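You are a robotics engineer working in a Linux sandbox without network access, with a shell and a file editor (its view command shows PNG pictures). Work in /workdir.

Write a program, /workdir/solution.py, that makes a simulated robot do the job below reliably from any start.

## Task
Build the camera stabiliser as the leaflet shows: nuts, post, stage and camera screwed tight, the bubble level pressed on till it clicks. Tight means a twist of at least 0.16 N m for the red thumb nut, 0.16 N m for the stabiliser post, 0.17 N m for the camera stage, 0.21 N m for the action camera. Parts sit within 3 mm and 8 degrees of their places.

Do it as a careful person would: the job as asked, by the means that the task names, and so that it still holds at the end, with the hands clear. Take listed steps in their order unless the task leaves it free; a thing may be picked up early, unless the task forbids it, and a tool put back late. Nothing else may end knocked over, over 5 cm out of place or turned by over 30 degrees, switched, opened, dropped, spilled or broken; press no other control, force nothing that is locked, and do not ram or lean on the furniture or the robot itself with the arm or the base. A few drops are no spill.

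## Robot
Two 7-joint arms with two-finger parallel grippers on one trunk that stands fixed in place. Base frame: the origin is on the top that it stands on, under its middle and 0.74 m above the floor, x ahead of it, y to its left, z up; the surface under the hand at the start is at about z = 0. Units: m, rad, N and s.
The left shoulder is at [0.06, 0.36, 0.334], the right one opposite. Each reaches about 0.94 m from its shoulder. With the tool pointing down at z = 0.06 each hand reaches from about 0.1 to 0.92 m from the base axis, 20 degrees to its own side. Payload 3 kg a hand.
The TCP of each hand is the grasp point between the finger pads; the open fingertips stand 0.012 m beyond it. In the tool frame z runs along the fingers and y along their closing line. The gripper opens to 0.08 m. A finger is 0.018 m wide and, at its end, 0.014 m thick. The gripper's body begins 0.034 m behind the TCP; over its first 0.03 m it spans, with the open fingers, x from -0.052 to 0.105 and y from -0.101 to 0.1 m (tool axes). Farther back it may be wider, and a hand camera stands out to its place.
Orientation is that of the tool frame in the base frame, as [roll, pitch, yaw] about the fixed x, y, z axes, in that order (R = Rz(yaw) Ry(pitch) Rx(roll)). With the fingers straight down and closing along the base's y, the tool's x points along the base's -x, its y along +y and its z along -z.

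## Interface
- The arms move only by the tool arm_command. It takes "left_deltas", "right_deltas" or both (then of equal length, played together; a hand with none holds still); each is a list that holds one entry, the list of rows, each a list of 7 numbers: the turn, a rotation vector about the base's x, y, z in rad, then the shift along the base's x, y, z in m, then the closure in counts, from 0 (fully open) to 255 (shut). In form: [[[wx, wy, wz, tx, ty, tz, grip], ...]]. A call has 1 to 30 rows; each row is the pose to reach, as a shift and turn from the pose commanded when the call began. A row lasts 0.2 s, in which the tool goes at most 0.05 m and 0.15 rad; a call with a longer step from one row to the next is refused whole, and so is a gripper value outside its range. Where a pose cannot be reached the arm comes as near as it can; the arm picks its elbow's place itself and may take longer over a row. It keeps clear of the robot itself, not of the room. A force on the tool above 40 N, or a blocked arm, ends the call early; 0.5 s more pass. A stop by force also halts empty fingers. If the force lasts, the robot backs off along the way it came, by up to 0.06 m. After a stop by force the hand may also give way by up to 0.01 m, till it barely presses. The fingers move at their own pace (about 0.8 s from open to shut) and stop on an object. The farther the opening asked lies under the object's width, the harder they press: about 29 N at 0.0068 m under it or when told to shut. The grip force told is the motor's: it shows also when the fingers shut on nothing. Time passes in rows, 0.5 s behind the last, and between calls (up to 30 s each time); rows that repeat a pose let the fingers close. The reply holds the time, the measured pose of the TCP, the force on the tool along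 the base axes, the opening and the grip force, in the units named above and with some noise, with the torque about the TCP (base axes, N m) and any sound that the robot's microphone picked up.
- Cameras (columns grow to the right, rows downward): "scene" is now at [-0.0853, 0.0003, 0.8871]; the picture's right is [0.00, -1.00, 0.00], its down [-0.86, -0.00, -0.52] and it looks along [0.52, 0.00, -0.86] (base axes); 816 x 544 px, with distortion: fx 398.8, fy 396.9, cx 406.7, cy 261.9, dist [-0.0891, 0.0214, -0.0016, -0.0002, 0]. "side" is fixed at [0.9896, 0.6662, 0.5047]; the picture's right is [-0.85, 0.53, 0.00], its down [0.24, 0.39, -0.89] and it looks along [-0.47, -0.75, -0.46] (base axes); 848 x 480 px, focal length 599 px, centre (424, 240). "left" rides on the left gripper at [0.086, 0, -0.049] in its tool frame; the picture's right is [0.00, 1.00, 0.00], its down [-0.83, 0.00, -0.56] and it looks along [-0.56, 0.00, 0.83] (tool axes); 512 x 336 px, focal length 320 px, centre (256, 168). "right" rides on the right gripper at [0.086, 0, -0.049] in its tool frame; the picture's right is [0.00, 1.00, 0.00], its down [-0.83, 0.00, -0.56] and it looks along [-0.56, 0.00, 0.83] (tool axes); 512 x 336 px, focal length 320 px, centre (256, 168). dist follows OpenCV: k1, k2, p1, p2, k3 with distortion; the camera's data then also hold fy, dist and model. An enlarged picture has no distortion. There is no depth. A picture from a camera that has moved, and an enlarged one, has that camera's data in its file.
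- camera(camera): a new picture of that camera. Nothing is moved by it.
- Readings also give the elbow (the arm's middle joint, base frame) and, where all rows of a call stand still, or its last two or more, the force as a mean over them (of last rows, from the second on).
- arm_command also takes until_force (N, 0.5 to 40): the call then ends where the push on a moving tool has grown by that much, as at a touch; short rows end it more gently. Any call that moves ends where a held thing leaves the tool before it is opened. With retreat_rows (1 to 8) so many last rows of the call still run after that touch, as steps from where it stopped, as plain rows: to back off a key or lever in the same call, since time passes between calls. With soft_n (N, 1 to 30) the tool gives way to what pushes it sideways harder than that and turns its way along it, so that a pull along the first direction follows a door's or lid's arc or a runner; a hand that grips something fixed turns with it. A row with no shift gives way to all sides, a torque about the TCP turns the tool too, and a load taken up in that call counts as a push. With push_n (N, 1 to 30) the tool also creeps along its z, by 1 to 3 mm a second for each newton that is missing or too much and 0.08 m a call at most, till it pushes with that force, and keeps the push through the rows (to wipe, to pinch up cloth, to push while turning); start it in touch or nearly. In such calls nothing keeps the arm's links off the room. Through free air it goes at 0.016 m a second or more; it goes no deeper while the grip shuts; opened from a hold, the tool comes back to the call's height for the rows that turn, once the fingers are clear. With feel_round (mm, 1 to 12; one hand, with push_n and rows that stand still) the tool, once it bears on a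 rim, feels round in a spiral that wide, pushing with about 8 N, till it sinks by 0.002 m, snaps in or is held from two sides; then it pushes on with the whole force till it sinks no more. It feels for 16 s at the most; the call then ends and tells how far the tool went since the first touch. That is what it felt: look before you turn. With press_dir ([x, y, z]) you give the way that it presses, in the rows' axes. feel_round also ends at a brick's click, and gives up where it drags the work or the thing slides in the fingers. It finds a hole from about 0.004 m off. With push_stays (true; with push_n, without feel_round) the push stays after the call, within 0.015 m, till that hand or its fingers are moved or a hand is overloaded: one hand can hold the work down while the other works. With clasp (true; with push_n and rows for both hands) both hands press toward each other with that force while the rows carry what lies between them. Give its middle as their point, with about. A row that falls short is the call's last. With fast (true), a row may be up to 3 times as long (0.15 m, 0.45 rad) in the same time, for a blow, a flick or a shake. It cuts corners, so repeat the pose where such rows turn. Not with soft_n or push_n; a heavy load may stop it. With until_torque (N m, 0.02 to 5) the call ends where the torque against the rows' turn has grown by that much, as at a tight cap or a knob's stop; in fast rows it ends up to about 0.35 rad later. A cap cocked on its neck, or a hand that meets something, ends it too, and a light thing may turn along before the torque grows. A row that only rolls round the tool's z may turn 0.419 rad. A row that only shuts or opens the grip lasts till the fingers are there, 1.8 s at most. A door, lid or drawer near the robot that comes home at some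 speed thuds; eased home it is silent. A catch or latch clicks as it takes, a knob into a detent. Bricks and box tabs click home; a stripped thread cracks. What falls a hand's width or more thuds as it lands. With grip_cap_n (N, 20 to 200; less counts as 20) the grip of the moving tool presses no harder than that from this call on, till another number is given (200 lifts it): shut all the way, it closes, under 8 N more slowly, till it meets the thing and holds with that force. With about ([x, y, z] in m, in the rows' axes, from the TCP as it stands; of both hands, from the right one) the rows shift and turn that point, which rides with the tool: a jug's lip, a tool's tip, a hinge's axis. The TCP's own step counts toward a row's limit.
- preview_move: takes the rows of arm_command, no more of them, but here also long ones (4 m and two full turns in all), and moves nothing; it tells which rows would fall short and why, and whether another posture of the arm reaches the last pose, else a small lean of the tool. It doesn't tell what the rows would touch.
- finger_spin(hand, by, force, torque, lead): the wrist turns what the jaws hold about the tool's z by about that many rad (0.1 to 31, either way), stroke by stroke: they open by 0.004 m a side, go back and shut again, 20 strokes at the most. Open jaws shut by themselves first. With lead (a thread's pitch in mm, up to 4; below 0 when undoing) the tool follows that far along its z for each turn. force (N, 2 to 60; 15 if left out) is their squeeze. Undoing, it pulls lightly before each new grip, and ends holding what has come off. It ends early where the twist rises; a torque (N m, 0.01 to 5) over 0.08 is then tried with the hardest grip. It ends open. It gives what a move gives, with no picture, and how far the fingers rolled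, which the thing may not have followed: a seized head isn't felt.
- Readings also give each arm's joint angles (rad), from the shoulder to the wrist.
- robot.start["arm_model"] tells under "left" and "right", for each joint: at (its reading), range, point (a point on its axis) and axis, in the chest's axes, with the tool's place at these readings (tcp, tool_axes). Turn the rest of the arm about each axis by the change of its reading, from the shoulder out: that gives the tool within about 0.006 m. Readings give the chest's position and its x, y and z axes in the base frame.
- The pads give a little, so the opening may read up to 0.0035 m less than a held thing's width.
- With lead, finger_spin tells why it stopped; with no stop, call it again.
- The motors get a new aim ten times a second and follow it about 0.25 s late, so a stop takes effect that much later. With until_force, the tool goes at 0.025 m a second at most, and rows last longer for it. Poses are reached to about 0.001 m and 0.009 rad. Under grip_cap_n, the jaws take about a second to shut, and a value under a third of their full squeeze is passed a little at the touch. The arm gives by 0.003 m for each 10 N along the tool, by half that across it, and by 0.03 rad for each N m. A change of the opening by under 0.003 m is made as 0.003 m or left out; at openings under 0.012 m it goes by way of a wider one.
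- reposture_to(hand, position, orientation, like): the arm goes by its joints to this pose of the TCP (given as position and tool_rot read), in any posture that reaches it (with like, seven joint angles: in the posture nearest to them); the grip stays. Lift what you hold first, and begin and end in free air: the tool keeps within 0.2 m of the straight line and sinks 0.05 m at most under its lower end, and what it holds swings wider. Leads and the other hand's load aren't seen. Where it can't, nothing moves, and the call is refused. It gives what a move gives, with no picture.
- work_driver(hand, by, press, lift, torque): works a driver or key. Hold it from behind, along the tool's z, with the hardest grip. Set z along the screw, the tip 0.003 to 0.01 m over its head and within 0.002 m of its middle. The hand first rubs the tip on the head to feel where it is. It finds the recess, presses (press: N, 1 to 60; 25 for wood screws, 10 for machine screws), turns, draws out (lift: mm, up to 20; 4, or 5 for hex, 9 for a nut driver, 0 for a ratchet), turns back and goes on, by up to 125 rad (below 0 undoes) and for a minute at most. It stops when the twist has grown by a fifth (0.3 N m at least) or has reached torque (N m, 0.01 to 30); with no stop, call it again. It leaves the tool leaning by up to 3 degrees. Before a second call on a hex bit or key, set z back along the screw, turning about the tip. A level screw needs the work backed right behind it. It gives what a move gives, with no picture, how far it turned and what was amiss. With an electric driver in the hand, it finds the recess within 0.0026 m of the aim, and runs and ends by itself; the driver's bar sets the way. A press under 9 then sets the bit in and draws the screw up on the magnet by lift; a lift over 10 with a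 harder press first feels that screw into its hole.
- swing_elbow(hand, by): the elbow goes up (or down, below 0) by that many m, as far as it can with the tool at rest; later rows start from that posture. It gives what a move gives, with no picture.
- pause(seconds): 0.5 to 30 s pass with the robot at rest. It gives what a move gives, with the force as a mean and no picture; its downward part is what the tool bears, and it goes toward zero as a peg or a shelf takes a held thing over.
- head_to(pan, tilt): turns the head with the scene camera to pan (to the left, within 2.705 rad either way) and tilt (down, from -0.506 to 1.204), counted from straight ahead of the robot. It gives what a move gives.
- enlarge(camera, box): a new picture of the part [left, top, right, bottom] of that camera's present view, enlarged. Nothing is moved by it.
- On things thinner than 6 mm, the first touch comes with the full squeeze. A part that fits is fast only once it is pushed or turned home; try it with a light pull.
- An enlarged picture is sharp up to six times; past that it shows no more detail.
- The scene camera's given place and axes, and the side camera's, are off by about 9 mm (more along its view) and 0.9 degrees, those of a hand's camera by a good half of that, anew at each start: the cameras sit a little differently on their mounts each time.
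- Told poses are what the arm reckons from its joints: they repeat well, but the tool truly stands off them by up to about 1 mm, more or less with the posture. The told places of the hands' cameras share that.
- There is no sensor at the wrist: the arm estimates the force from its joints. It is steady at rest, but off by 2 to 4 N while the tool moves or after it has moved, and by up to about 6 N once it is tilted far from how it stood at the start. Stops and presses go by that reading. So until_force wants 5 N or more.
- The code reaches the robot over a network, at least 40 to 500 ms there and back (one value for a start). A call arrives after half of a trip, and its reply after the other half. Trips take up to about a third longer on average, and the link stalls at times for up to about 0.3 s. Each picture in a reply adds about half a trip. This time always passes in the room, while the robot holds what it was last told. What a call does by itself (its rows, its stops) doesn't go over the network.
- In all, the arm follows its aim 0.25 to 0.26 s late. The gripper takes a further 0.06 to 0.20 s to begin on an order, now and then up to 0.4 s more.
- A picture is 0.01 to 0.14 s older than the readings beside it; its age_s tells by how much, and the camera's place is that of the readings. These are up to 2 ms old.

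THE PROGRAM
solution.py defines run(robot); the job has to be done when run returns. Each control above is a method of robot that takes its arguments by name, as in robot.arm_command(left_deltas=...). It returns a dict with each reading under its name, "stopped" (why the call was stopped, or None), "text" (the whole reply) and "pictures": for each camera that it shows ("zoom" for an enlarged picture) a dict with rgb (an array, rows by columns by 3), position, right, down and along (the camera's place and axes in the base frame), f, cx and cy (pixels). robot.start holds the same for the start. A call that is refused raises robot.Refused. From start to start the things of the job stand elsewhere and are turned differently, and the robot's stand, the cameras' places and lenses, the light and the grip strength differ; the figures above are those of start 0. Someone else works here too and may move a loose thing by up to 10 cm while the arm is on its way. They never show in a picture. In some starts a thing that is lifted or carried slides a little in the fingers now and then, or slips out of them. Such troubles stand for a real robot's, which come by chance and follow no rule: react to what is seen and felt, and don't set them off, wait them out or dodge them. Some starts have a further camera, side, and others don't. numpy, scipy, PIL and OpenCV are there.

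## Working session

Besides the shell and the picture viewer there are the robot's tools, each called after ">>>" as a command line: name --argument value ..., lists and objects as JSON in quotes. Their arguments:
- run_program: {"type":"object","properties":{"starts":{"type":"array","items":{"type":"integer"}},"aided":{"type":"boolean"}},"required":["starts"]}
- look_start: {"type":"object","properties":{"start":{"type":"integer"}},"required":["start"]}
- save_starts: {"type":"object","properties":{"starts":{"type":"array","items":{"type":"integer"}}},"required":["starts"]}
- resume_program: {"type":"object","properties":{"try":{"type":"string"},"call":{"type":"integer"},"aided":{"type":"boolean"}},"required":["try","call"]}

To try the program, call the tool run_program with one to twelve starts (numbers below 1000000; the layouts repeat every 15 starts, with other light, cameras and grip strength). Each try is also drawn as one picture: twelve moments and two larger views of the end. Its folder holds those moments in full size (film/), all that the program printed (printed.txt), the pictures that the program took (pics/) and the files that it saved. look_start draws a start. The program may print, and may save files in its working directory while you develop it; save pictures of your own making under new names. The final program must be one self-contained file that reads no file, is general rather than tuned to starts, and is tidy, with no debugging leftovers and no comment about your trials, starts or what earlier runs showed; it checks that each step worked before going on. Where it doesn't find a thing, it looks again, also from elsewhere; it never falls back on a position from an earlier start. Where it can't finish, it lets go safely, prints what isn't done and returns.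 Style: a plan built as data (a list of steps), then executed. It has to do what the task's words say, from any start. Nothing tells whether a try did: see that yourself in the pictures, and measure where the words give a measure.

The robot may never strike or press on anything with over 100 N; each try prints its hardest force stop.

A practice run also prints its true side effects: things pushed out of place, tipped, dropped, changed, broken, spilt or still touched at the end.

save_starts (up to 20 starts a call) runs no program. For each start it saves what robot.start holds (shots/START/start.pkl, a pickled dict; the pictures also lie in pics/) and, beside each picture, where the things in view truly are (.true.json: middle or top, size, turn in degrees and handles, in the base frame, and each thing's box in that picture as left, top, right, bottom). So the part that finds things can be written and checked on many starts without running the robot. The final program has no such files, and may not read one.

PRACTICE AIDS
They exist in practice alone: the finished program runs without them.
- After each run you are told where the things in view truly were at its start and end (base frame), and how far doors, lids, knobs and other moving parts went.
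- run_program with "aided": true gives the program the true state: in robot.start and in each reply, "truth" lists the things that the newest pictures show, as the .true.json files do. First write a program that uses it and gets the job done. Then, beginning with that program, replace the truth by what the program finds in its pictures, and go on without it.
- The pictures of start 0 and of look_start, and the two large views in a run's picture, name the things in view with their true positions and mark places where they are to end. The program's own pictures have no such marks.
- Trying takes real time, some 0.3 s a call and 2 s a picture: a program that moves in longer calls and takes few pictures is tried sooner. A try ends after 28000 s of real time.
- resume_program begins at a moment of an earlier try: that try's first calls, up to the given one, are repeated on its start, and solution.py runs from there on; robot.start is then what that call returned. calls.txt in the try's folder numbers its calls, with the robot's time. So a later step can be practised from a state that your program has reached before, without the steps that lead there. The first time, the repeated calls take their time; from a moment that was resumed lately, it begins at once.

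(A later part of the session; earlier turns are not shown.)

View /workdir/tmp/m.png

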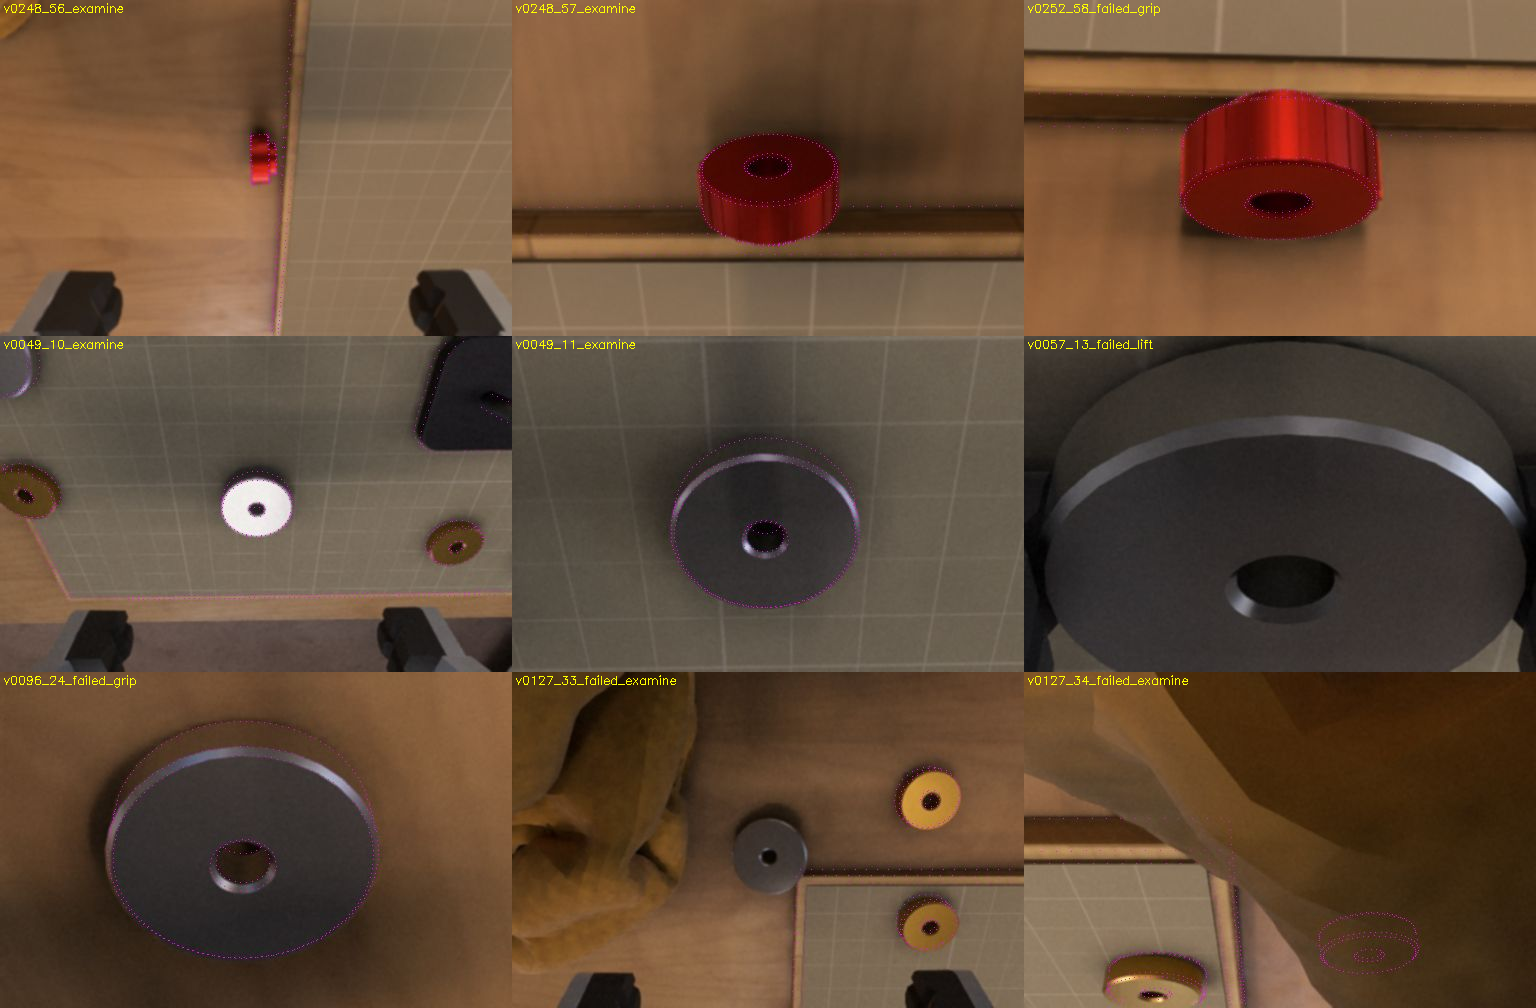

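```bash
cd /workdir; wc -l src/*.py; cat src/a_geometry.py src/b_parts.py
```

```text
  218 src/a_geometry.py
  163 src/b_parts.py
  392 src/c_vision.py
  281 src/d_arm.py
   98 src/e_grasps.py
  711 src/f_job.py
 1863 total
"""Builds the camera stabiliser from the loose parts on the bench.

The head camera finds the parts, the hand cameras measure them against edge models, and every
move is first played through on a model of the arm and the bench. PLAN lists the steps.
Lengths are in metres, except in the drawings of the parts, which are in millimetres.
"""
from collections import Counter
from contextlib import contextmanager, suppress
from copy import copy
from dataclasses import dataclass
from functools import cached_property, lru_cache
from itertools import product, takewhile

import cv2
import numpy as np
from scipy.spatial.transform import Rotation

MM = 0.001
DEG = np.pi / 180
X, Y, Z = np.eye(3)


class Failed(Exception):
    """A step did not work."""


class OutOfReach(Failed):
    """An arm has no free way to where it should go."""


# ---------------------------------------------------------------------------- geometry

def norm(v):
    return np.sqrt((v * v).sum(-1))


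def unit(v):
    return v / np.maximum(norm(v), 1e-12)[..., None]


def turn(vector):
    return cv2.Rodrigues(np.asarray(vector, float))[0]


def turn_vector(R):
    return Rotation.from_matrix(R).as_rotvec()


def angle_between(a, b):
    return np.arccos(np.clip(a @ b, -1, 1))


def wrapped(angle, period=2 * np.pi):
    return (angle + period / 2) % period - period / 2


def swing(a, b):
    """The shortest turn that takes direction a to direction b, as a vector."""
    axis = np.cross(a, b)
    return angle_between(a, b) * (unit(axis) if norm(axis) > 1e-9 else X)


class Pose:
    def __init__(self, p=(0, 0, 0), R=np.eye(3)):
        self.p, self.R = np.array(p, float), np.array(R, float)

    def __call__(self, points):
        return np.asarray(points) @ self.R.T + self.p

    def __matmul__(self, other):
        return Pose(self(other.p), self.R @ other.R)

    def local(self, points):
        return (points - self.p) @ self.R

    def inverse(self):
        return Pose(-self.p @ self.R, self.R.T)

    def shifted(self, by):
        return Pose(self.p + by, self.R)

    def turned(self, vector, about=None):
        about = self.p if about is None else about
        R = turn(vector)
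        return Pose(about + R @ (self.p - about), R @ self.R)

    @property
    def axis(self):
        return self.R[:, 2]

    @property
    def yaw(self):
        return np.arctan2(self.R[1, 0], self.R[0, 0])

    @property
    def tilt(self):
        return angle_between(self.axis, Z)


def upright(p, yaw=0.0):
    return Pose(p, turn(Z * yaw))


class Solid:
    """A prism along z with rounded corners, and perhaps a bore and chamfers."""

    def __init__(self, colour, half, z, corner=0.3, bore=0, chamfer=0, at=(0, 0, 0), R=np.eye(3),
                 rims=(True, True)):
        self.colour, self.rims = colour, rims
        self.half = np.array([*half, (z[1] - z[0]) / 2]) * MM
        self.corner, self.bore, self.chamfer = corner * MM, bore * MM, chamfer * MM
        self.pose = Pose(np.array(at) * MM, R) @ Pose(Z * (z[0] + z[1]) / 2 * MM)
        self.radius = np.hypot(norm(self.half[:2] - self.corner) + self.corner, self.half[2])

    def distance(self, points):
        Q = np.abs(self.pose.local(points))
        u, v = Q[..., 0] - self.half[0] + self.corner, Q[..., 1] - self.half[1] + self.corner
        side = np.hypot(np.maximum(u, 0), np.maximum(v, 0)) + np.minimum(np.maximum(u, v), 0) - self.corner
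        if self.bore:
            side = np.maximum(side, self.bore - np.hypot(Q[..., 0], Q[..., 1]))
        end = Q[..., 2] - self.half[2]
        plain = np.hypot(np.maximum(side, 0), np.maximum(end, 0)) + np.minimum(np.maximum(side, end), 0)
        return np.maximum(plain, (side + end + self.chamfer) * 0.707)

    def blocks(self, points, eye):
        """Which points this solid hides from the eye."""
        start = self.pose.local(points)
        ray = self.pose.local(eye) - start + 1e-12
        a, b = (-self.half - start) / ray, (self.half - start) / ray
        near, far = np.maximum(np.minimum(a, b).max(1), 0), np.minimum(np.maximum(a, b).min(1), 1)
        hit = far > near
        if hit.any():
            t = near[hit, None] + (far - near)[hit, None] * np.linspace(0.02, 0.98, 12)
            samples = points[hit, None] + t[..., None] * (eye - points[hit])[:, None]
            hit[hit] = (self.distance(samples) < -0.1 * MM).any(1)
        return hit

    def ring(self, core, radius, z, step):
        """Points and tangents round a rectangle grown by a radius."""
        angles = np.concatenate([(k + np.linspace(0, 1, 16)) * np.pi / 2 for k in range(5)])
        signs = np.repeat([(1, 1), (-1, 1), (-1, -1), (1, -1), (1, 1)], 16, axis=0)
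        line = (signs * core + radius * np.c_[np.cos(angles), np.sin(angles)])[:65]
        along = np.r_[0, np.cumsum(norm(np.diff(line, axis=0)))]
        count = max(8, int(along[-1] / step))
        t = (np.arange(count) + 0.5) / count * along[-1]
        here, ahead = (np.c_[np.interp(s, along, line[:, 0]), np.interp(s, along, line[:, 1]), z + 0 * t]
                       for s in (t - 1e-5, t + 1e-5))
        return here, unit(ahead - here)

    def creases(self, step):
        core, c = self.half[:2] - self.corner, self.chamfer
        for sign, shown in zip((-1, 1), self.rims):
            for inset, drop in {(c, 0), (0, c)} if shown else ():
                z = sign * (self.half[2] - drop)
                yield self.ring(core, self.corner - inset, z, step)
                if self.bore:
                    yield self.ring(np.zeros(2), self.bore + inset, z, step)

    def grazed(self, eye, axis, length, step):
        """The lines along one axis where sight from the eye grazes the rounded corners."""
        i, j = (axis + 1) % 3, (axis + 2) % 3
        count = max(2, int(2 * length / step))
        core = self.half - self.corner
        for a, b in product((1, -1), repeat=2):
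            centre = np.array([a * core[i], b * core[j]])
            away = eye[[i, j]] - centre
            for sign in (1, -1):
                angle = np.arctan2(away[1], away[0]) + sign * np.arccos(min(1, self.corner / norm(away)))
                out = np.array([np.cos(angle), np.sin(angle)])
                if min(out * (a, b)) >= 0:
                    points = np.zeros((count, 3))
                    points[:, axis] = ((np.arange(count) + 0.5) / count * 2 - 1) * length
                    points[:, [i, j]] = centre + self.corner * out
                    yield points, np.tile(np.eye(3)[axis], (count, 1))

    def silhouettes(self, eye, step):
        return self.grazed(eye, 2, self.half[2] - self.chamfer, step)

    @lru_cache(maxsize=None)
    def fixed_lines(self, step):
        return list(self.creases(step))

    def lines(self, eye, step):
        """Points and tangents of all edges that may show from the eye."""
        found = [*self.fixed_lines(step), *self.silhouettes(self.pose.local(eye), step)]
        return [(self.pose(points), tangents @ self.pose.R.T) for points, tangents in found]

    @lru_cache(maxsize=None)
    def skin(self, step):
        """Points spread over the surface, and their normals."""
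        axes = [np.linspace(-h, h, int(2 * h / step) + 3) for h in self.half]
        points = np.array(list(product(*axes)))
        points = self.pose(points[(np.abs(points) > self.half - 1e-9).any(1)] * 1.01)
        for _ in range(3):
            depth = self.distance(points)
            normals = unit(np.column_stack([self.distance(points + 1e-6 * e) - depth for e in np.eye(3)]))
            points = points - depth[:, None] * normals
        return points, normals


class Pillow(Solid):
    """A box that is rounded on all its edges."""

    def distance(self, points):
        Q = np.abs(self.pose.local(points)) - self.half + self.corner
        return norm(np.maximum(Q, 0)) + np.minimum(Q.max(-1), 0) - self.corner

    def creases(self, step):
        return ()

    def silhouettes(self, eye, step):
        return [line for k in range(3) for line in self.grazed(eye, k, self.half[k] - self.corner, step)]


def tube(colour, radius, z, **details):
    return Solid(colour, (radius, radius), z, corner=radius, **details)


# ---------------------------------------------------------------------------- the things

@dataclass(eq=False)
class Grip:
    """Where a part can be pinched, in its own frame. Round parts need no closing axis."""
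    at: tuple
    width: float
    axis: np.ndarray = None
    tilt: tuple = (0, 1)      # tilts of the tool against the part's axis at which it can be mounted
    floor: float = 1.2        # how far over the part's base the fingertips stay


@dataclass(eq=False)
class Kind:
    """A sort of thing. It is spotted by the colour of its first solid."""
    name: str
    solids: list
    rests: tuple = (Z,)       # its directions that can point up where it lies
    grips: tuple = ()
    count: int = 1
    round: bool = True
    reversible: bool = False
    ready: tuple = (Z,)       # those rests from which it can be taken and mounted
    steady: float = 30        # degrees from which it falls back onto its base
    droop: float = 0          # degrees by which its weight tips it on its pin

    def __post_init__(self):
        self.hull = np.vstack([s.skin(max(s.radius / 4, 3 * MM))[0] for s in self.solids])
        self.centre = (self.hull.min(0) + self.hull.max(0)) / 2
        self.radius = norm(self.hull - self.centre).max()
        self.height = self.hull[:, 2].max()


def washer(name, colour, radius, height, bore, chamfer, count, rests=(Z,)):
    return Kind(name, [tube(colour, radius, (0, height), bore=bore, chamfer=chamfer)], rests,
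                [Grip((0, 0, height / 2), 2 * radius)], count, reversible=True, ready=(Z, -Z))


TOP, BOTTOM, NEITHER = (False, True), (True, False), (False, False)
FACING_FRONT = turn(X * 90 * DEG)

LARGE = washer("large counterweight", "steel", 23, 10, 4.6, 1, 4, (Z, X))
SMALL = washer("small counterweight", "brass", 18, 9, 4.6, 1, 2, (Z, X))
RING = washer("bearing ring", "brass", 15, 8, 7.5, 0.5, 1, (Z, X))
COLLAR = washer("top collar", "steel", 13, 11, 7.5, 0.5, 1, (Z, X))
NUT = Kind("red thumb nut", [
    tube("red", 14, (4, 14), bore=4.25, chamfer=0.6),
    tube("red", 9, (0, 4.6), bore=4.25, chamfer=0.5, rims=BOTTOM),
], (Z, X, -Z), [Grip((0, 0, 9), 28, floor=3.5)], count=2)
LEVEL = Kind("bubble level", [
    tube("dark", 11, (0, 14), chamfer=1),
    tube("green", 9, (13, 14.3), rims=TOP),
], (Z, X, -Z), [Grip((0, 0, 7), 22, floor=3)])
STAGE = Kind("camera stage", [
    tube("dark", 24, (12, 22), chamfer=1),
    tube("dark", 13.75, (0, 12.5), rims=BOTTOM),
    tube("steel", 20, (21, 22.3), rims=TOP),
    tube("steel", 3.1, (22, 28), chamfer=0.8),
], (Z, X, unit(X - 0.85 * Z), unit(X + 0.85 * Z), unit(0.3 * X - Z)), [Grip((0, 0, 17), 48)], steady=25)
POST = Kind("stabiliser post", [
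    tube("dark", 10.25, (13.5, 109.5), rims=NEITHER),
    tube("steel", 11, (0, 14)),
    tube("steel", 11, (109, 116), chamfer=0.5),
    tube("steel", 7, (115, 155.5), chamfer=1.75, rims=TOP),
    tube("steel", 3.9, (154, 165), chamfer=1, rims=TOP),
], (Z, X), [Grip((0, 0, 146), 14), Grip((0, 0, 85), 20.5, tilt=None)], steady=3)
CAMERA = Kind("action camera", [
    Pillow("orange", (30, 17), (0, 44), corner=5.25),
    tube("steel", 3.9, (43, 50.5), chamfer=0.6, rims=TOP),
    Solid("dark", (24, 15), (0, 1.4), at=(0, 17.4, 22), R=FACING_FRONT, rims=BOTTOM),
    tube("dark", 11, (-1, 7), chamfer=1, at=(10, -17, 22), R=FACING_FRONT, rims=TOP),
    tube("dark", 3.3, (-0.2, 1), rims=BOTTOM),
], (Z, Y, -Y, X, -X, -Z), [Grip((0, 0, 30), 60, X), Grip((-14, 0, 24), 34.5, Y, None)],
    round=False, steady=11)
HANDLE = Kind("gimbal handle", [
    tube("blue", 16, (0, 20), bore=7.5, chamfer=0.6),
    Solid("steel", (4, 20.5), (8, 16), at=(0, -35.5, 0)),
    tube("steel", 4.25, (-3, 16.5), at=(0, -56, 0), rims=TOP),
    tube("dark", 12.25, (-60, -2), chamfer=3.25, at=(0, -56, 0)),
], (Z, X, -X, unit(Y - Z)), [Grip((0, 0, 13), 32), Grip((0, -56, -25), 24.5, Y, (55, 96)),
                             Grip((0, -33, 12), 8, Z, None)], round=False, ready=(X, -X), steady=15, droop=3.5)
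STUD_SPACING = 72
FOOT = Kind("stabiliser foot", [
    Solid("dark", (100, 29), (3, 11.7), corner=12.5),
    Solid("dark", (85, 20), (0, 4), corner=6, rims=NEITHER),
    tube("steel", 3.9, (11, 23.5), chamfer=1.2, rims=TOP),
    *[solid for x in (-STUD_SPACING, STUD_SPACING) for solid in (
        tube("dark", 3.7, (11, 36), at=(x, 0, 0), rims=NEITHER),
        tube("steel", 3.9, (35, 53.8), chamfer=1.2, at=(x, 0, 0), rims=TOP))],
], round=False)
PEG = Kind("wooden peg", [tube("wood", 14, (0, 62)), tube("wood", 7, (61, 78), chamfer=1, rims=TOP)])
PIN = Kind("pin that the post stood on", [tube("steel", 4, (0, 12))])
MAT = Kind("mat", [
    Solid("mat", (345, 155), (10, 12), rims=TOP),
    Solid("wood", (350, 160), (0, 11)),
], round=False)
LEAFLET = Kind("leaflet", [
    Solid("paper", (210, 152), (-3, 0), at=(0, 76, 133), R=turn(X * 60 * DEG), rims=TOP),
], round=False)
FINGER = Kind("finger", [
    Solid("dark", (9.7, 8), (-8, 12.7), at=(0, 7.5, 0)),
    Solid("dark", (11, 13), (-34, -8), at=(0, 12.5, 0)),
], round=False)
PARTS = (POST, CAMERA, HANDLE, STAGE, LARGE, SMALL, NUT, RING, COLLAR, LEVEL)
MAT_HEIGHT = 12 * MM


class Thing:
    def __init__(self, kind, pose, score=0.0):
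        self.kind, self.pose, self.score = kind, pose, score

    @property
    def centre(self):
        return self.pose(self.kind.centre)

    @property
    def hull(self):
        return self.pose(self.kind.hull)

    @property
    def top(self):
        return self.pose.p[2] + (self.kind.hull @ self.pose.R[2]).max()

    def moved(self, motion):
        return Thing(self.kind, motion @ self.pose, self.score)

    def distance(self, points):
        points = self.pose.local(points)
        return np.min([s.distance(points) for s in self.kind.solids], axis=0)

    def blocks(self, points, eye):
        middle = points.mean(0)
        sight, off = eye - middle, self.centre - middle
        miss = norm(off - sight * np.clip(off @ sight / (sight @ sight), 0, 1))
        if miss > self.kind.radius + norm(points - middle).max():
            return np.zeros(len(points), bool)
        points, eye = self.pose.local(points), self.pose.local(eye)
        return np.any([s.blocks(points, eye) for s in self.kind.solids], axis=0)

    def outline(self, eye, step):
        """Points and tangents of the edges that the thing itself leaves in sight."""
        lines = [line for s in self.kind.solids for line in s.lines(self.pose.local(eye), step)]
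        points, tangents = self.pose(np.vstack([p for p, _ in lines])), np.vstack([t for _, t in lines])
        seen = ~self.blocks(points, eye)
        return points[seen], tangents[seen] @ self.pose.R.T

    def face(self, eye):
        """Points on the surface that is turned to the eye, and the index of their colour."""
        points, colours = [], []
        for solid in self.kind.solids:
            skin, normals = solid.skin(max(self.kind.radius / 6, 3 * MM))
            facing = (normals * unit(self.pose.local(eye) - skin)).sum(1) > 0.3
            points.append(self.pose(skin[facing] - normals[facing] * 0.05 * MM))
            colours += [list(COLOURS).index(solid.colour)] * facing.sum()
        points = np.vstack(points)
        seen = ~self.blocks(points, eye)
        return points[seen], np.array(colours, int)[seen]


def hidden(points, eye, things):
    return np.any([np.zeros(len(points), bool)] + [t.blocks(points, eye) for t in things if len(points)], axis=0)
```

```bash
cd /workdir; cat src/c_vision.py
```

```text
# ---------------------------------------------------------------------------- vision

ANY = (-1e3, -999, 999, 1e3)
COLOURS = {  # hue, saturation and value, each rising, level and falling, with the mat as reference
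    "dark": (ANY, ANY, (-1, 0, 0.28, 0.40)),
    "steel": (ANY, (-1, 0, 0.14, 0.24), (0.18, 0.28, 9, 10)),
    "brass": ((36, 40, 85, 95), (0.26, 0.40, 9, 10), (0.12, 0.22, 9, 10)),
    "dull brass": ((30, 34, 85, 95), (0.62, 0.72, 9, 10), (0.12, 0.22, 9, 10)),
    "glint": ((50, 60, 100, 125), (0.12, 0.19, 9, 10), (0.70, 0.85, 9, 10)),
    "red": ((-25, -15, 11, 17), (0.40, 0.55, 9, 10), (0.08, 0.15, 9, 10)),
    "orange": ((9, 15, 27, 33), (0.48, 0.60, 9, 10), (0.10, 0.18, 9, 10)),
    "green": ((62, 72, 125, 140), (0.35, 0.50, 9, 10), (0.12, 0.25, 9, 10)),
    "blue": ((180, 195, 240, 255), (0.35, 0.50, 9, 10), (0.06, 0.12, 9, 10)),
    "wood": ((24, 30, 42, 47), (0.30, 0.40, 0.65, 0.78), (0.12, 0.22, 9, 10)),
    "paper": (ANY, (-1, 0, 0.16, 0.24), (0.50, 0.65, 9, 10)),
    "mat": ((38, 44, 62, 75), (0.10, 0.17, 0.29, 0.36), (0.25, 0.40, 0.8, 1.0)),
}
MAT_COLOUR = np.array([0.57, 0.55, 0.44])
DIRECTIONS = 8
PLAUSIBLE, CLEAR = 0.18, 0.38  # scores of likeness
HAIR, CLOSE, WIDE = 1.2 * MM, 4 * MM, 18 * MM  # margins to obstacles


def grid(xs, ys, z):
    return np.array(list(product(np.arange(*xs), np.arange(*ys), [z])))


def camera_pose(picture):
    axes = np.column_stack([picture["right"], picture["down"], picture["along"]])
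    return Pose(picture["position"], Rotation.from_matrix(axes).as_matrix())


class View:
    """A picture, with its camera's pose corrected by the mount's error."""

    def __init__(self, picture, mount, mat_colour):
        self.told = camera_pose(picture)
        self.pose, self.mat_colour = self.told @ mount, mat_colour
        self.in_the_way = []
        self.f, self.centre = picture["f"], np.array([picture["cx"], picture["cy"]]) - 0.5
        self.rgb = cv2.GaussianBlur(picture["rgb"].astype("f4"), (0, 0), 0.9)
        self.tones = np.sqrt(self.rgb * 255 + 400)
        self.size = np.array(self.rgb.shape[1::-1])

    @property
    def eye(self):
        return self.pose.p

    def project(self, points, pose=None):
        Q = (pose or self.pose).local(points)
        return self.centre + self.f * Q[..., :2] / np.maximum(Q[..., 2:], 1e-3)

    def shows(self, pixels, margin=3):
        return ((pixels > margin) & (pixels < self.size - 1 - margin)).all(-1)

    def scale(self, point):
        """Metres to a pixel."""
        return norm(point - self.eye) / self.f

    def on_plane(self, pixels, z):
        rays = np.insert((pixels - self.centre) / self.f, 2, 1, axis=-1) @ self.pose.R.T
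        return self.eye + rays * (z - self.eye[2]) / rays[..., 2:]

    def colour_at(self, points):
        pixels = self.project(points)
        u, v = pixels[self.shows(pixels)].round().astype(int).T
        return np.median(self.rgb[v, u], axis=0)

    def middle_of(self, colour, points):
        """The pixel in the middle of those points that have a colour."""
        pixels = self.project(points)
        pixels = pixels[self.shows(pixels)]
        u, v = pixels.round().astype(int).T
        return np.average(pixels, axis=0, weights=self.colour_map(colour)[v, u] + 1e-3)

    @cached_property
    def colour_maps(self):
        hsv = cv2.cvtColor(self.rgb * (MAT_COLOUR / self.mat_colour).astype("f4"), cv2.COLOR_RGB2HSV)
        channels = (hsv[..., 0] + 60) % 360 - 60, hsv[..., 1], hsv[..., 2]
        maps = {name: np.prod([np.minimum((c - a) / (b - a), (e - c) / (e - d)).clip(0, 1)
                               for c, (a, b, d, e) in zip(channels, ranges)], axis=0)
                for name, ranges in COLOURS.items()}
        maps["brass"] = np.max([maps["brass"], maps["dull brass"], maps["glint"]], axis=0)
        return np.array(list(maps.values()))

    def colour_map(self, colour):
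        return self.colour_maps[list(COLOURS).index(colour)]

    def only(self, colour):
        """This view with nothing in it but the patches of one colour."""
        view = copy(self)
        view.tones = cv2.merge([cv2.GaussianBlur(self.colour_map(colour), (0, 0), 1.5) * 60] * 3)
        return view

    @cached_property
    def edge_maps(self):
        """For each direction of an edge, how clearly one runs near each pixel."""
        gx, gy = (cv2.Sobel(self.tones, cv2.CV_32F, *d, scale=1 / 8) for d in ((1, 0), (0, 1)))
        xx, xy, yy = (gx * gx).sum(2), (gx * gy).sum(2), (gy * gy).sum(2)
        energy = xx + yy + 1e-6
        strength = energy / (energy + 30)
        maps = []
        for angle in np.arange(DIRECTIONS) * np.pi / DIRECTIONS:
            c, s = float(np.cos(angle)), float(np.sin(angle))
            aligned = (s * s * xx - 2 * s * c * xy + c * c * yy) / energy
            maps.append(cv2.GaussianBlur(strength * aligned ** 4, (0, 0), 1.0))
        return np.array(maps)

    def tangents(self, points, directions):
        pixels = self.project(points)
        return pixels, unit(self.project(points + 1e-4 * directions) - pixels)

    def edges_near(self, points, directions, reach):
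        """The picture's edges across from the model's: their pixels, normals and weights."""
        pixels, along = self.tangents(points, directions)
        across = along[:, ::-1] * (1, -1)
        span = max(2.0, reach / self.scale(points.mean(0)))
        offsets = np.arange(-np.ceil(span) - 2, np.ceil(span) + 3)
        grid = (pixels[:, None, None] + offsets[:, None, None] * across[:, None, None]
                + np.array([[-1.5], [0], [1.5]]) * along[:, None, None])
        profile = cv2.remap(self.tones, grid.reshape(len(points), -1, 2).astype("f4"), None, cv2.INTER_LINEAR,
                            borderMode=cv2.BORDER_REPLICATE).reshape(len(points), -1, 3, 3).mean(2)
        slope = norm(profile[:, 2:] - profile[:, :-2]) / 2
        before, here, after, offsets = slope[:, :-2], slope[:, 1:-1], slope[:, 2:], offsets[2:-2]
        peaks = (here >= after) & (here > before)
        best = np.arange(len(points)), np.argmax(peaks * np.sqrt(here) * np.exp(-0.7 * (offsets / span) ** 2), 1)
        a, b, c = before[best], here[best], after[best]
        shift = offsets[best[1]] + np.clip((a - c) / 2 / np.minimum(a - 2 * b + c, -1e-6), -0.5, 0.5)
        return pixels + shift[:, None] * across, across, np.clip((b - 1) / 5, 0, 1) * peaks.any(1)

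    def in_sight(self, points, others):
        return self.shows(self.project(points)) & ~hidden(points, self.eye, [*others, *self.in_the_way])


def spacing(kind):
    return max(1.5 * MM, kind.radius / 40)


def fit(things, views, reaches, give, others=(), mount=False, about=None):
    """Moves the things as one, so that their edges meet those in the pictures.

    `reaches` are the search widths in mm, pass by pass. `give` is how far the present pose may
    be off: along x, y, z in mm and round them in degrees, about the middle or a given point. With
    `mount`, the error of the camera's mount is found as well, given to the views and returned.
    """
    give = np.r_[give, [10, 10, 10, 1, 1, 1] * mount] * np.tile(np.repeat([MM, DEG], 3), 1 + mount)
    middle = np.mean([t.centre for t in things], axis=0) if about is None else about
    error, moved = views[0].told.inverse() @ views[0].pose, np.zeros(len(give))
    for reach in reaches:
        found = []
        for view, thing in product(views, things):
            points, tangents = thing.outline(view.eye, spacing(thing.kind))
            seen = view.in_sight(points, [t for t in (*things, *others) if t is not thing])
            if seen.any():
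                found.append((view, points[seen], *view.edges_near(points[seen], tangents[seen], reach * MM)))
        if not found:
            break

        def changes(x):
            x = x * give
            motion = Pose().turned(x[3:6], middle).shifted(x[:3])
            return motion, error @ Pose(x[6:9], turn(x[9:])) if mount else None

        def misses(x):
            motion, fixed = changes(x)
            return np.concatenate([((view.project(motion(points), fixed and view.told @ fixed) - pixels) * across)
                                   .sum(1) * view.scale(middle) / MM for view, points, pixels, across, _ in found])

        x = np.zeros(len(give))
        miss, trust = misses(x), np.concatenate([f[-1] for f in found])
        J = np.column_stack([(misses(1e-3 * e) - miss) / 1e-3 for e in np.eye(len(x))])
        for share in (0.6, 0.6, 0.3, 0.3, 0.3):
            weights = trust / (1 + ((miss + J @ x) / (share * reach)) ** 2) / reach
            x = -np.linalg.solve(J.T @ (J * weights[:, None]) + np.eye(len(x)), J.T @ (weights * miss) + moved)
        motion, fixed = changes(x)
        middle, moved = motion(middle), moved + x
        for thing in things:
            thing.pose = motion @ thing.pose
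        if mount:
            error = fixed
            for view in views:
                view.pose = view.told @ error
    return error


def likeness(things, views, others=(), enough=np.inf):
    """From 0 to 1: how well the things' edges and colours agree with the pictures.

    It is lowered if most of their outline is out of sight, unless `enough` points of it show.
    """
    edges, colours, total = [], [], 0
    for view, thing in product(views, things):
        hiding = [t for t in (*things, *others) if t is not thing]
        points, tangents = thing.outline(view.eye, spacing(thing.kind))
        seen = view.in_sight(points, hiding)
        total += len(points)
        if seen.any():
            slack = max(0.4 * MM, 0.9 * view.scale(thing.centre), thing.kind.radius / 150)
            pixels, _, trust = view.edges_near(points[seen], tangents[seen], 1.5 * slack)
            miss = norm(pixels - view.project(points[seen])) * view.scale(thing.centre)
            edges.extend(trust * np.exp(-(miss / slack) ** 2))
            points, colour = thing.face(view.eye)
            seen = view.in_sight(points, hiding)
            u, v = view.project(points[seen]).round().astype(int).T
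            colours.extend(view.colour_maps[colour[seen], v, u])
    if not edges or not colours:
        return 0.0
    return np.mean(edges) * (0.2 + 0.8 * np.mean(colours)) * min(1, len(edges) / min(total / 1.5, enough))


def slide(view, thing, others, window):
    """Shifts the thing to where the picture looks most like it, and scores it there."""
    points, tangents = thing.outline(view.eye, max(2.5 * MM, thing.kind.radius / 25))
    seen = ~hidden(points, view.eye, others)
    pixels, along = view.tangents(points[seen], tangents[seen])
    direction = np.round(np.arctan2(along[:, 1], along[:, 0]) / np.pi * DIRECTIONS).astype(int) % DIRECTIONS
    skin, colour = thing.face(view.eye)
    shown = ~hidden(skin, view.eye, others)
    if min(seen.mean(), shown.mean()) < 0.3:
        return
    span = int(window / view.scale(thing.centre))
    shifts = np.array(list(product(np.arange(-span, span + 1, 1 if span < 12 else 2), repeat=2)))

    def mean(maps, layer, at):
        u, v = (np.clip(at[:, k, None].round().astype(int) + shifts[:, k], 0, view.size[k] - 1) for k in (0, 1))
        return maps[layer[:, None], v, u].mean(0)

    scores = (mean(view.edge_maps, direction, pixels)
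              * (0.1 + mean(view.colour_maps, colour[shown], view.project(skin[shown]))))
    target = view.on_plane(view.project(thing.centre) + shifts[scores.argmax()], thing.centre[2])
    thing.pose, thing.score = thing.pose.shifted(target - thing.centre), scores.max()


def blobs(view, kind, region):
    """Pixels where the picture has a patch of the kind's colour and size, the clearest first."""
    solid = kind.solids[0]
    size = np.sort(solid.half)[1] / view.scale(view.on_plane(view.size / 2, 0))
    shrink = max(1.0, size / 6)
    colours = {solid.colour, "steel" if kind is STAGE else "green" if kind is LEVEL else solid.colour}

    def blurred(image, by):
        image = cv2.resize(image, None, fx=1 / shrink, fy=1 / shrink, interpolation=cv2.INTER_AREA)
        return cv2.GaussianBlur(image, (0, 0), by * size / shrink)

    ground = cv2.medianBlur(view.tones.clip(0, 255).astype("u1"), 2 * min(int(3 * size), 100) + 1)
    stands_out = (norm(view.tones - ground) / 20).clip(0.2, 1)
    match = np.max([view.colour_map(c) for c in colours], axis=0) * stands_out
    enclosed = np.sort([blurred(edges, 1.0) for edges in view.edge_maps], axis=0)[:5].mean(0)
    match = (blurred(match, 0.7) - blurred(match, 1.8)) * enclosed / (enclosed + 0.02)
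    v, u = np.nonzero((match == cv2.dilate(match, np.ones((5, 5)))) & (match > 0.02))
    pixels = ((np.c_[u, v] + 0.5) * shrink - 0.5)[np.argsort(-match[v, u])]
    return pixels[region(view.on_plane(pixels, MAT_HEIGHT + min(kind.height / 2, 0.03)))]


class Bench:
    """What is known to stand on the bench."""

    def __init__(self):
        self.clear()

    def clear(self):
        self.mat, self.fixtures, self.built, self.loose = None, [], [], []

    @property
    def things(self):
        return [t for t in (self.mat, *self.fixtures, *self.built, *self.loose) if t]

    def outside(self, points):
        """How far points lie beyond the mat's edge, seen from above."""
        return (np.abs(self.mat.pose.local(points)[..., :2]) - MAT.solids[1].half[:2]).max(-1)

    def in_area(self, points):
        return self.outside(points) < 0.16

    @property
    def foot(self):
        return self.built[0]

    def move_work(self, pose):
        """Puts the foot there, with all that is built on it."""
        motion = pose @ self.foot.pose.inverse()
        for thing in self.built:
            thing.pose = motion @ thing.pose

    @contextmanager
    def without(self, thing):
        things = self.loose if thing in self.loose else self.built
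        index = things.index(thing)
        things.remove(thing)
        try:
            yield
        finally:
            things.insert(index, thing)

    def apart_from(self, *things):
        return [t for t in self.things if t not in things]

    def is_clear(self, spheres, margin, close_to=()):
        """Whether spheres keep a margin; near some things, and then the ground, a hair is enough."""
        centres, radii = spheres[:, :3], spheres[:, 3]
        if (centres[:, 2] - radii).min() < (HAIR if close_to else margin):
            return False
        for thing in self.things:
            needed = radii + (HAIR if close_to and thing in (self.mat, *close_to) else margin)
            near = (norm(centres - thing.centre) < thing.kind.radius + needed) & (centres[:, 2] < thing.top + needed)
            if near.any() and (thing.distance(centres[near]) < needed[near]).any():
                return False
        return True

    def intrusion(self, spheres):
        """How far spheres reach into the clutter that may lie to the left and right of the mat."""
        beyond = np.abs(self.mat.pose.local(spheres[:, :3])[:, 0]) - MAT.solids[1].half[0] - 0.07
        return max(0.0, (np.minimum(beyond, 0.11 - spheres[:, 2]) + spheres[:, 3]).max())

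    def height_over_ground(self, kind, pose):
        points = pose(kind.hull)
        on_mat = self.outside(points) < 0 if self.mat else kind is not MAT
        return (points[:, 2] - MAT_HEIGHT * on_mat).min()

    def rest(self, view, kind, pose):
        """The pose, moved along the line of sight till the thing lies on the ground."""
        for _ in range(3):
            sight = view.eye - pose(kind.centre)
            pose = pose.shifted(-sight / sight[2] * self.height_over_ground(kind, pose))
        return pose

    def attitudes(self, kind, place):
        """The orientations in which a kind can lie at a place; upright comes first."""
        if kind in (MAT, LEAFLET):
            return [turn(Z * (90 + a) * DEG) for a in range(-15, 16, 3)]
        found, step = [], 22.5 if kind.round and kind.radius < 0.05 else 15
        for up in kind.rests:
            yaws = [0] if kind.round and abs(up[2]) == 1 else np.arange(0, 180 if kind.reversible else 360, step)
            found += [turn(Z * yaw * DEG) @ turn(swing(up, Z)) for yaw in yaws]
        if kind.round and abs(self.outside(place)) < kind.radius + 0.008:
            beyond = self.mat.pose.local(place)[:2]
            near = np.abs(beyond) > MAT.solids[1].half[:2] - kind.radius - 0.008
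            for out in {(near[0], 0), (0, near[1]), tuple(near)} - {(0, 0)}:
                axis = np.cross(Z, self.mat.pose.R[:, :2] @ unit(np.sign(beyond) * out))
                found += [turn(axis * a * DEG) @ turn(swing(up, Z))
                          for a in (14, 26, 38, 50) for up in kind.rests if abs(up[2]) == 1]
        return found

    def candidates(self, view, kind, pixel, others, only_upright=False):
        """The likeliest ways for a kind to lie at a pixel, fitted and scored."""
        anchor = kind.solids[0]
        place = view.on_plane(pixel, MAT_HEIGHT + anchor.pose.p[2])
        window = np.clip(anchor.half.max() - 0.4 * np.median(anchor.half), 0.009, 0.07)
        found = []
        for R in self.attitudes(kind, place)[:1 if only_upright else None]:
            found.append(Thing(kind, self.rest(view, kind, Pose(place - R @ anchor.pose.p, R))))
            slide(view, found[-1], others, window)
        found = sorted(found, key=lambda t: -t.score)[:4]
        for thing in found:
            standing = thing.pose.tilt < DEG
            lean = 0 if standing and (kind.round or kind.radius > 0.1) else 6
            coarse = max(1, kind.radius / 0.06)
            if window > 0.03:
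                slide(view, thing, others, window / 2)
            for reaches in ((4 * coarse, 3 * coarse), (2 * coarse, 1.5)):
                thing.pose = self.rest(view, kind, thing.pose)
                fit([thing], [view], reaches, (10, 10, 0, lean, lean, 10), others)
            thing.score = likeness([thing], [view], others) * (1 if standing else 0.92)
        return sorted(found, key=lambda t: -t.score)

    def recognise(self, views, wanted, region, known, expected=()):
        """Finds up to the wanted number of each kind, apart from the known things."""
        found = []
        for big, only_upright, needed in ((True, False, PLAUSIBLE), (False, True, CLEAR), (False, False, PLAUSIBLE)):
            others, guesses = [*known, *found], []
            lacking = {k: n - sum(t.kind is k for t in found) for k, n in wanted.items() if (k.radius > 0.035) == big}
            for view, kind in product(views, lacking):
                hints = [view.project(t.pose(kind.solids[0].pose.p)) for t in expected if t.kind is kind]
                pixels = np.vstack([*hints, blobs(view, kind, region)])
                pixels = pixels[~hidden(view.on_plane(pixels, 0.015), view.eye, others)]
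                for pixel in pixels[:lacking[kind] + (4 if big else 10)] if lacking[kind] else ():
                    if big and any(t.kind is kind and t.score > CLEAR for t, _ in guesses):
                        break
                    guesses.append((self.candidates(view, kind, pixel, others, only_upright)[0], view))
            accepted = []
            for guess, view in sorted(guesses, key=lambda g: -g[0].score):
                points = guess.pose(guess.kind.hull)
                taken = hidden(points + 0.2 * (points - view.eye), view.eye, accepted).mean() > 0.6
                clash = any((t.distance(points) < -2 * MM).mean() > 0.04 or norm(t.centre - guess.centre) < 0.01
                            for t in (*others, *accepted) if t.kind is not MAT)
                if guess.score > needed and lacking[guess.kind] and region(guess.centre) and not (taken or clash):
                    accepted.append(guess)
                    lacking[guess.kind] -= 1
            found += accepted
        return found
```

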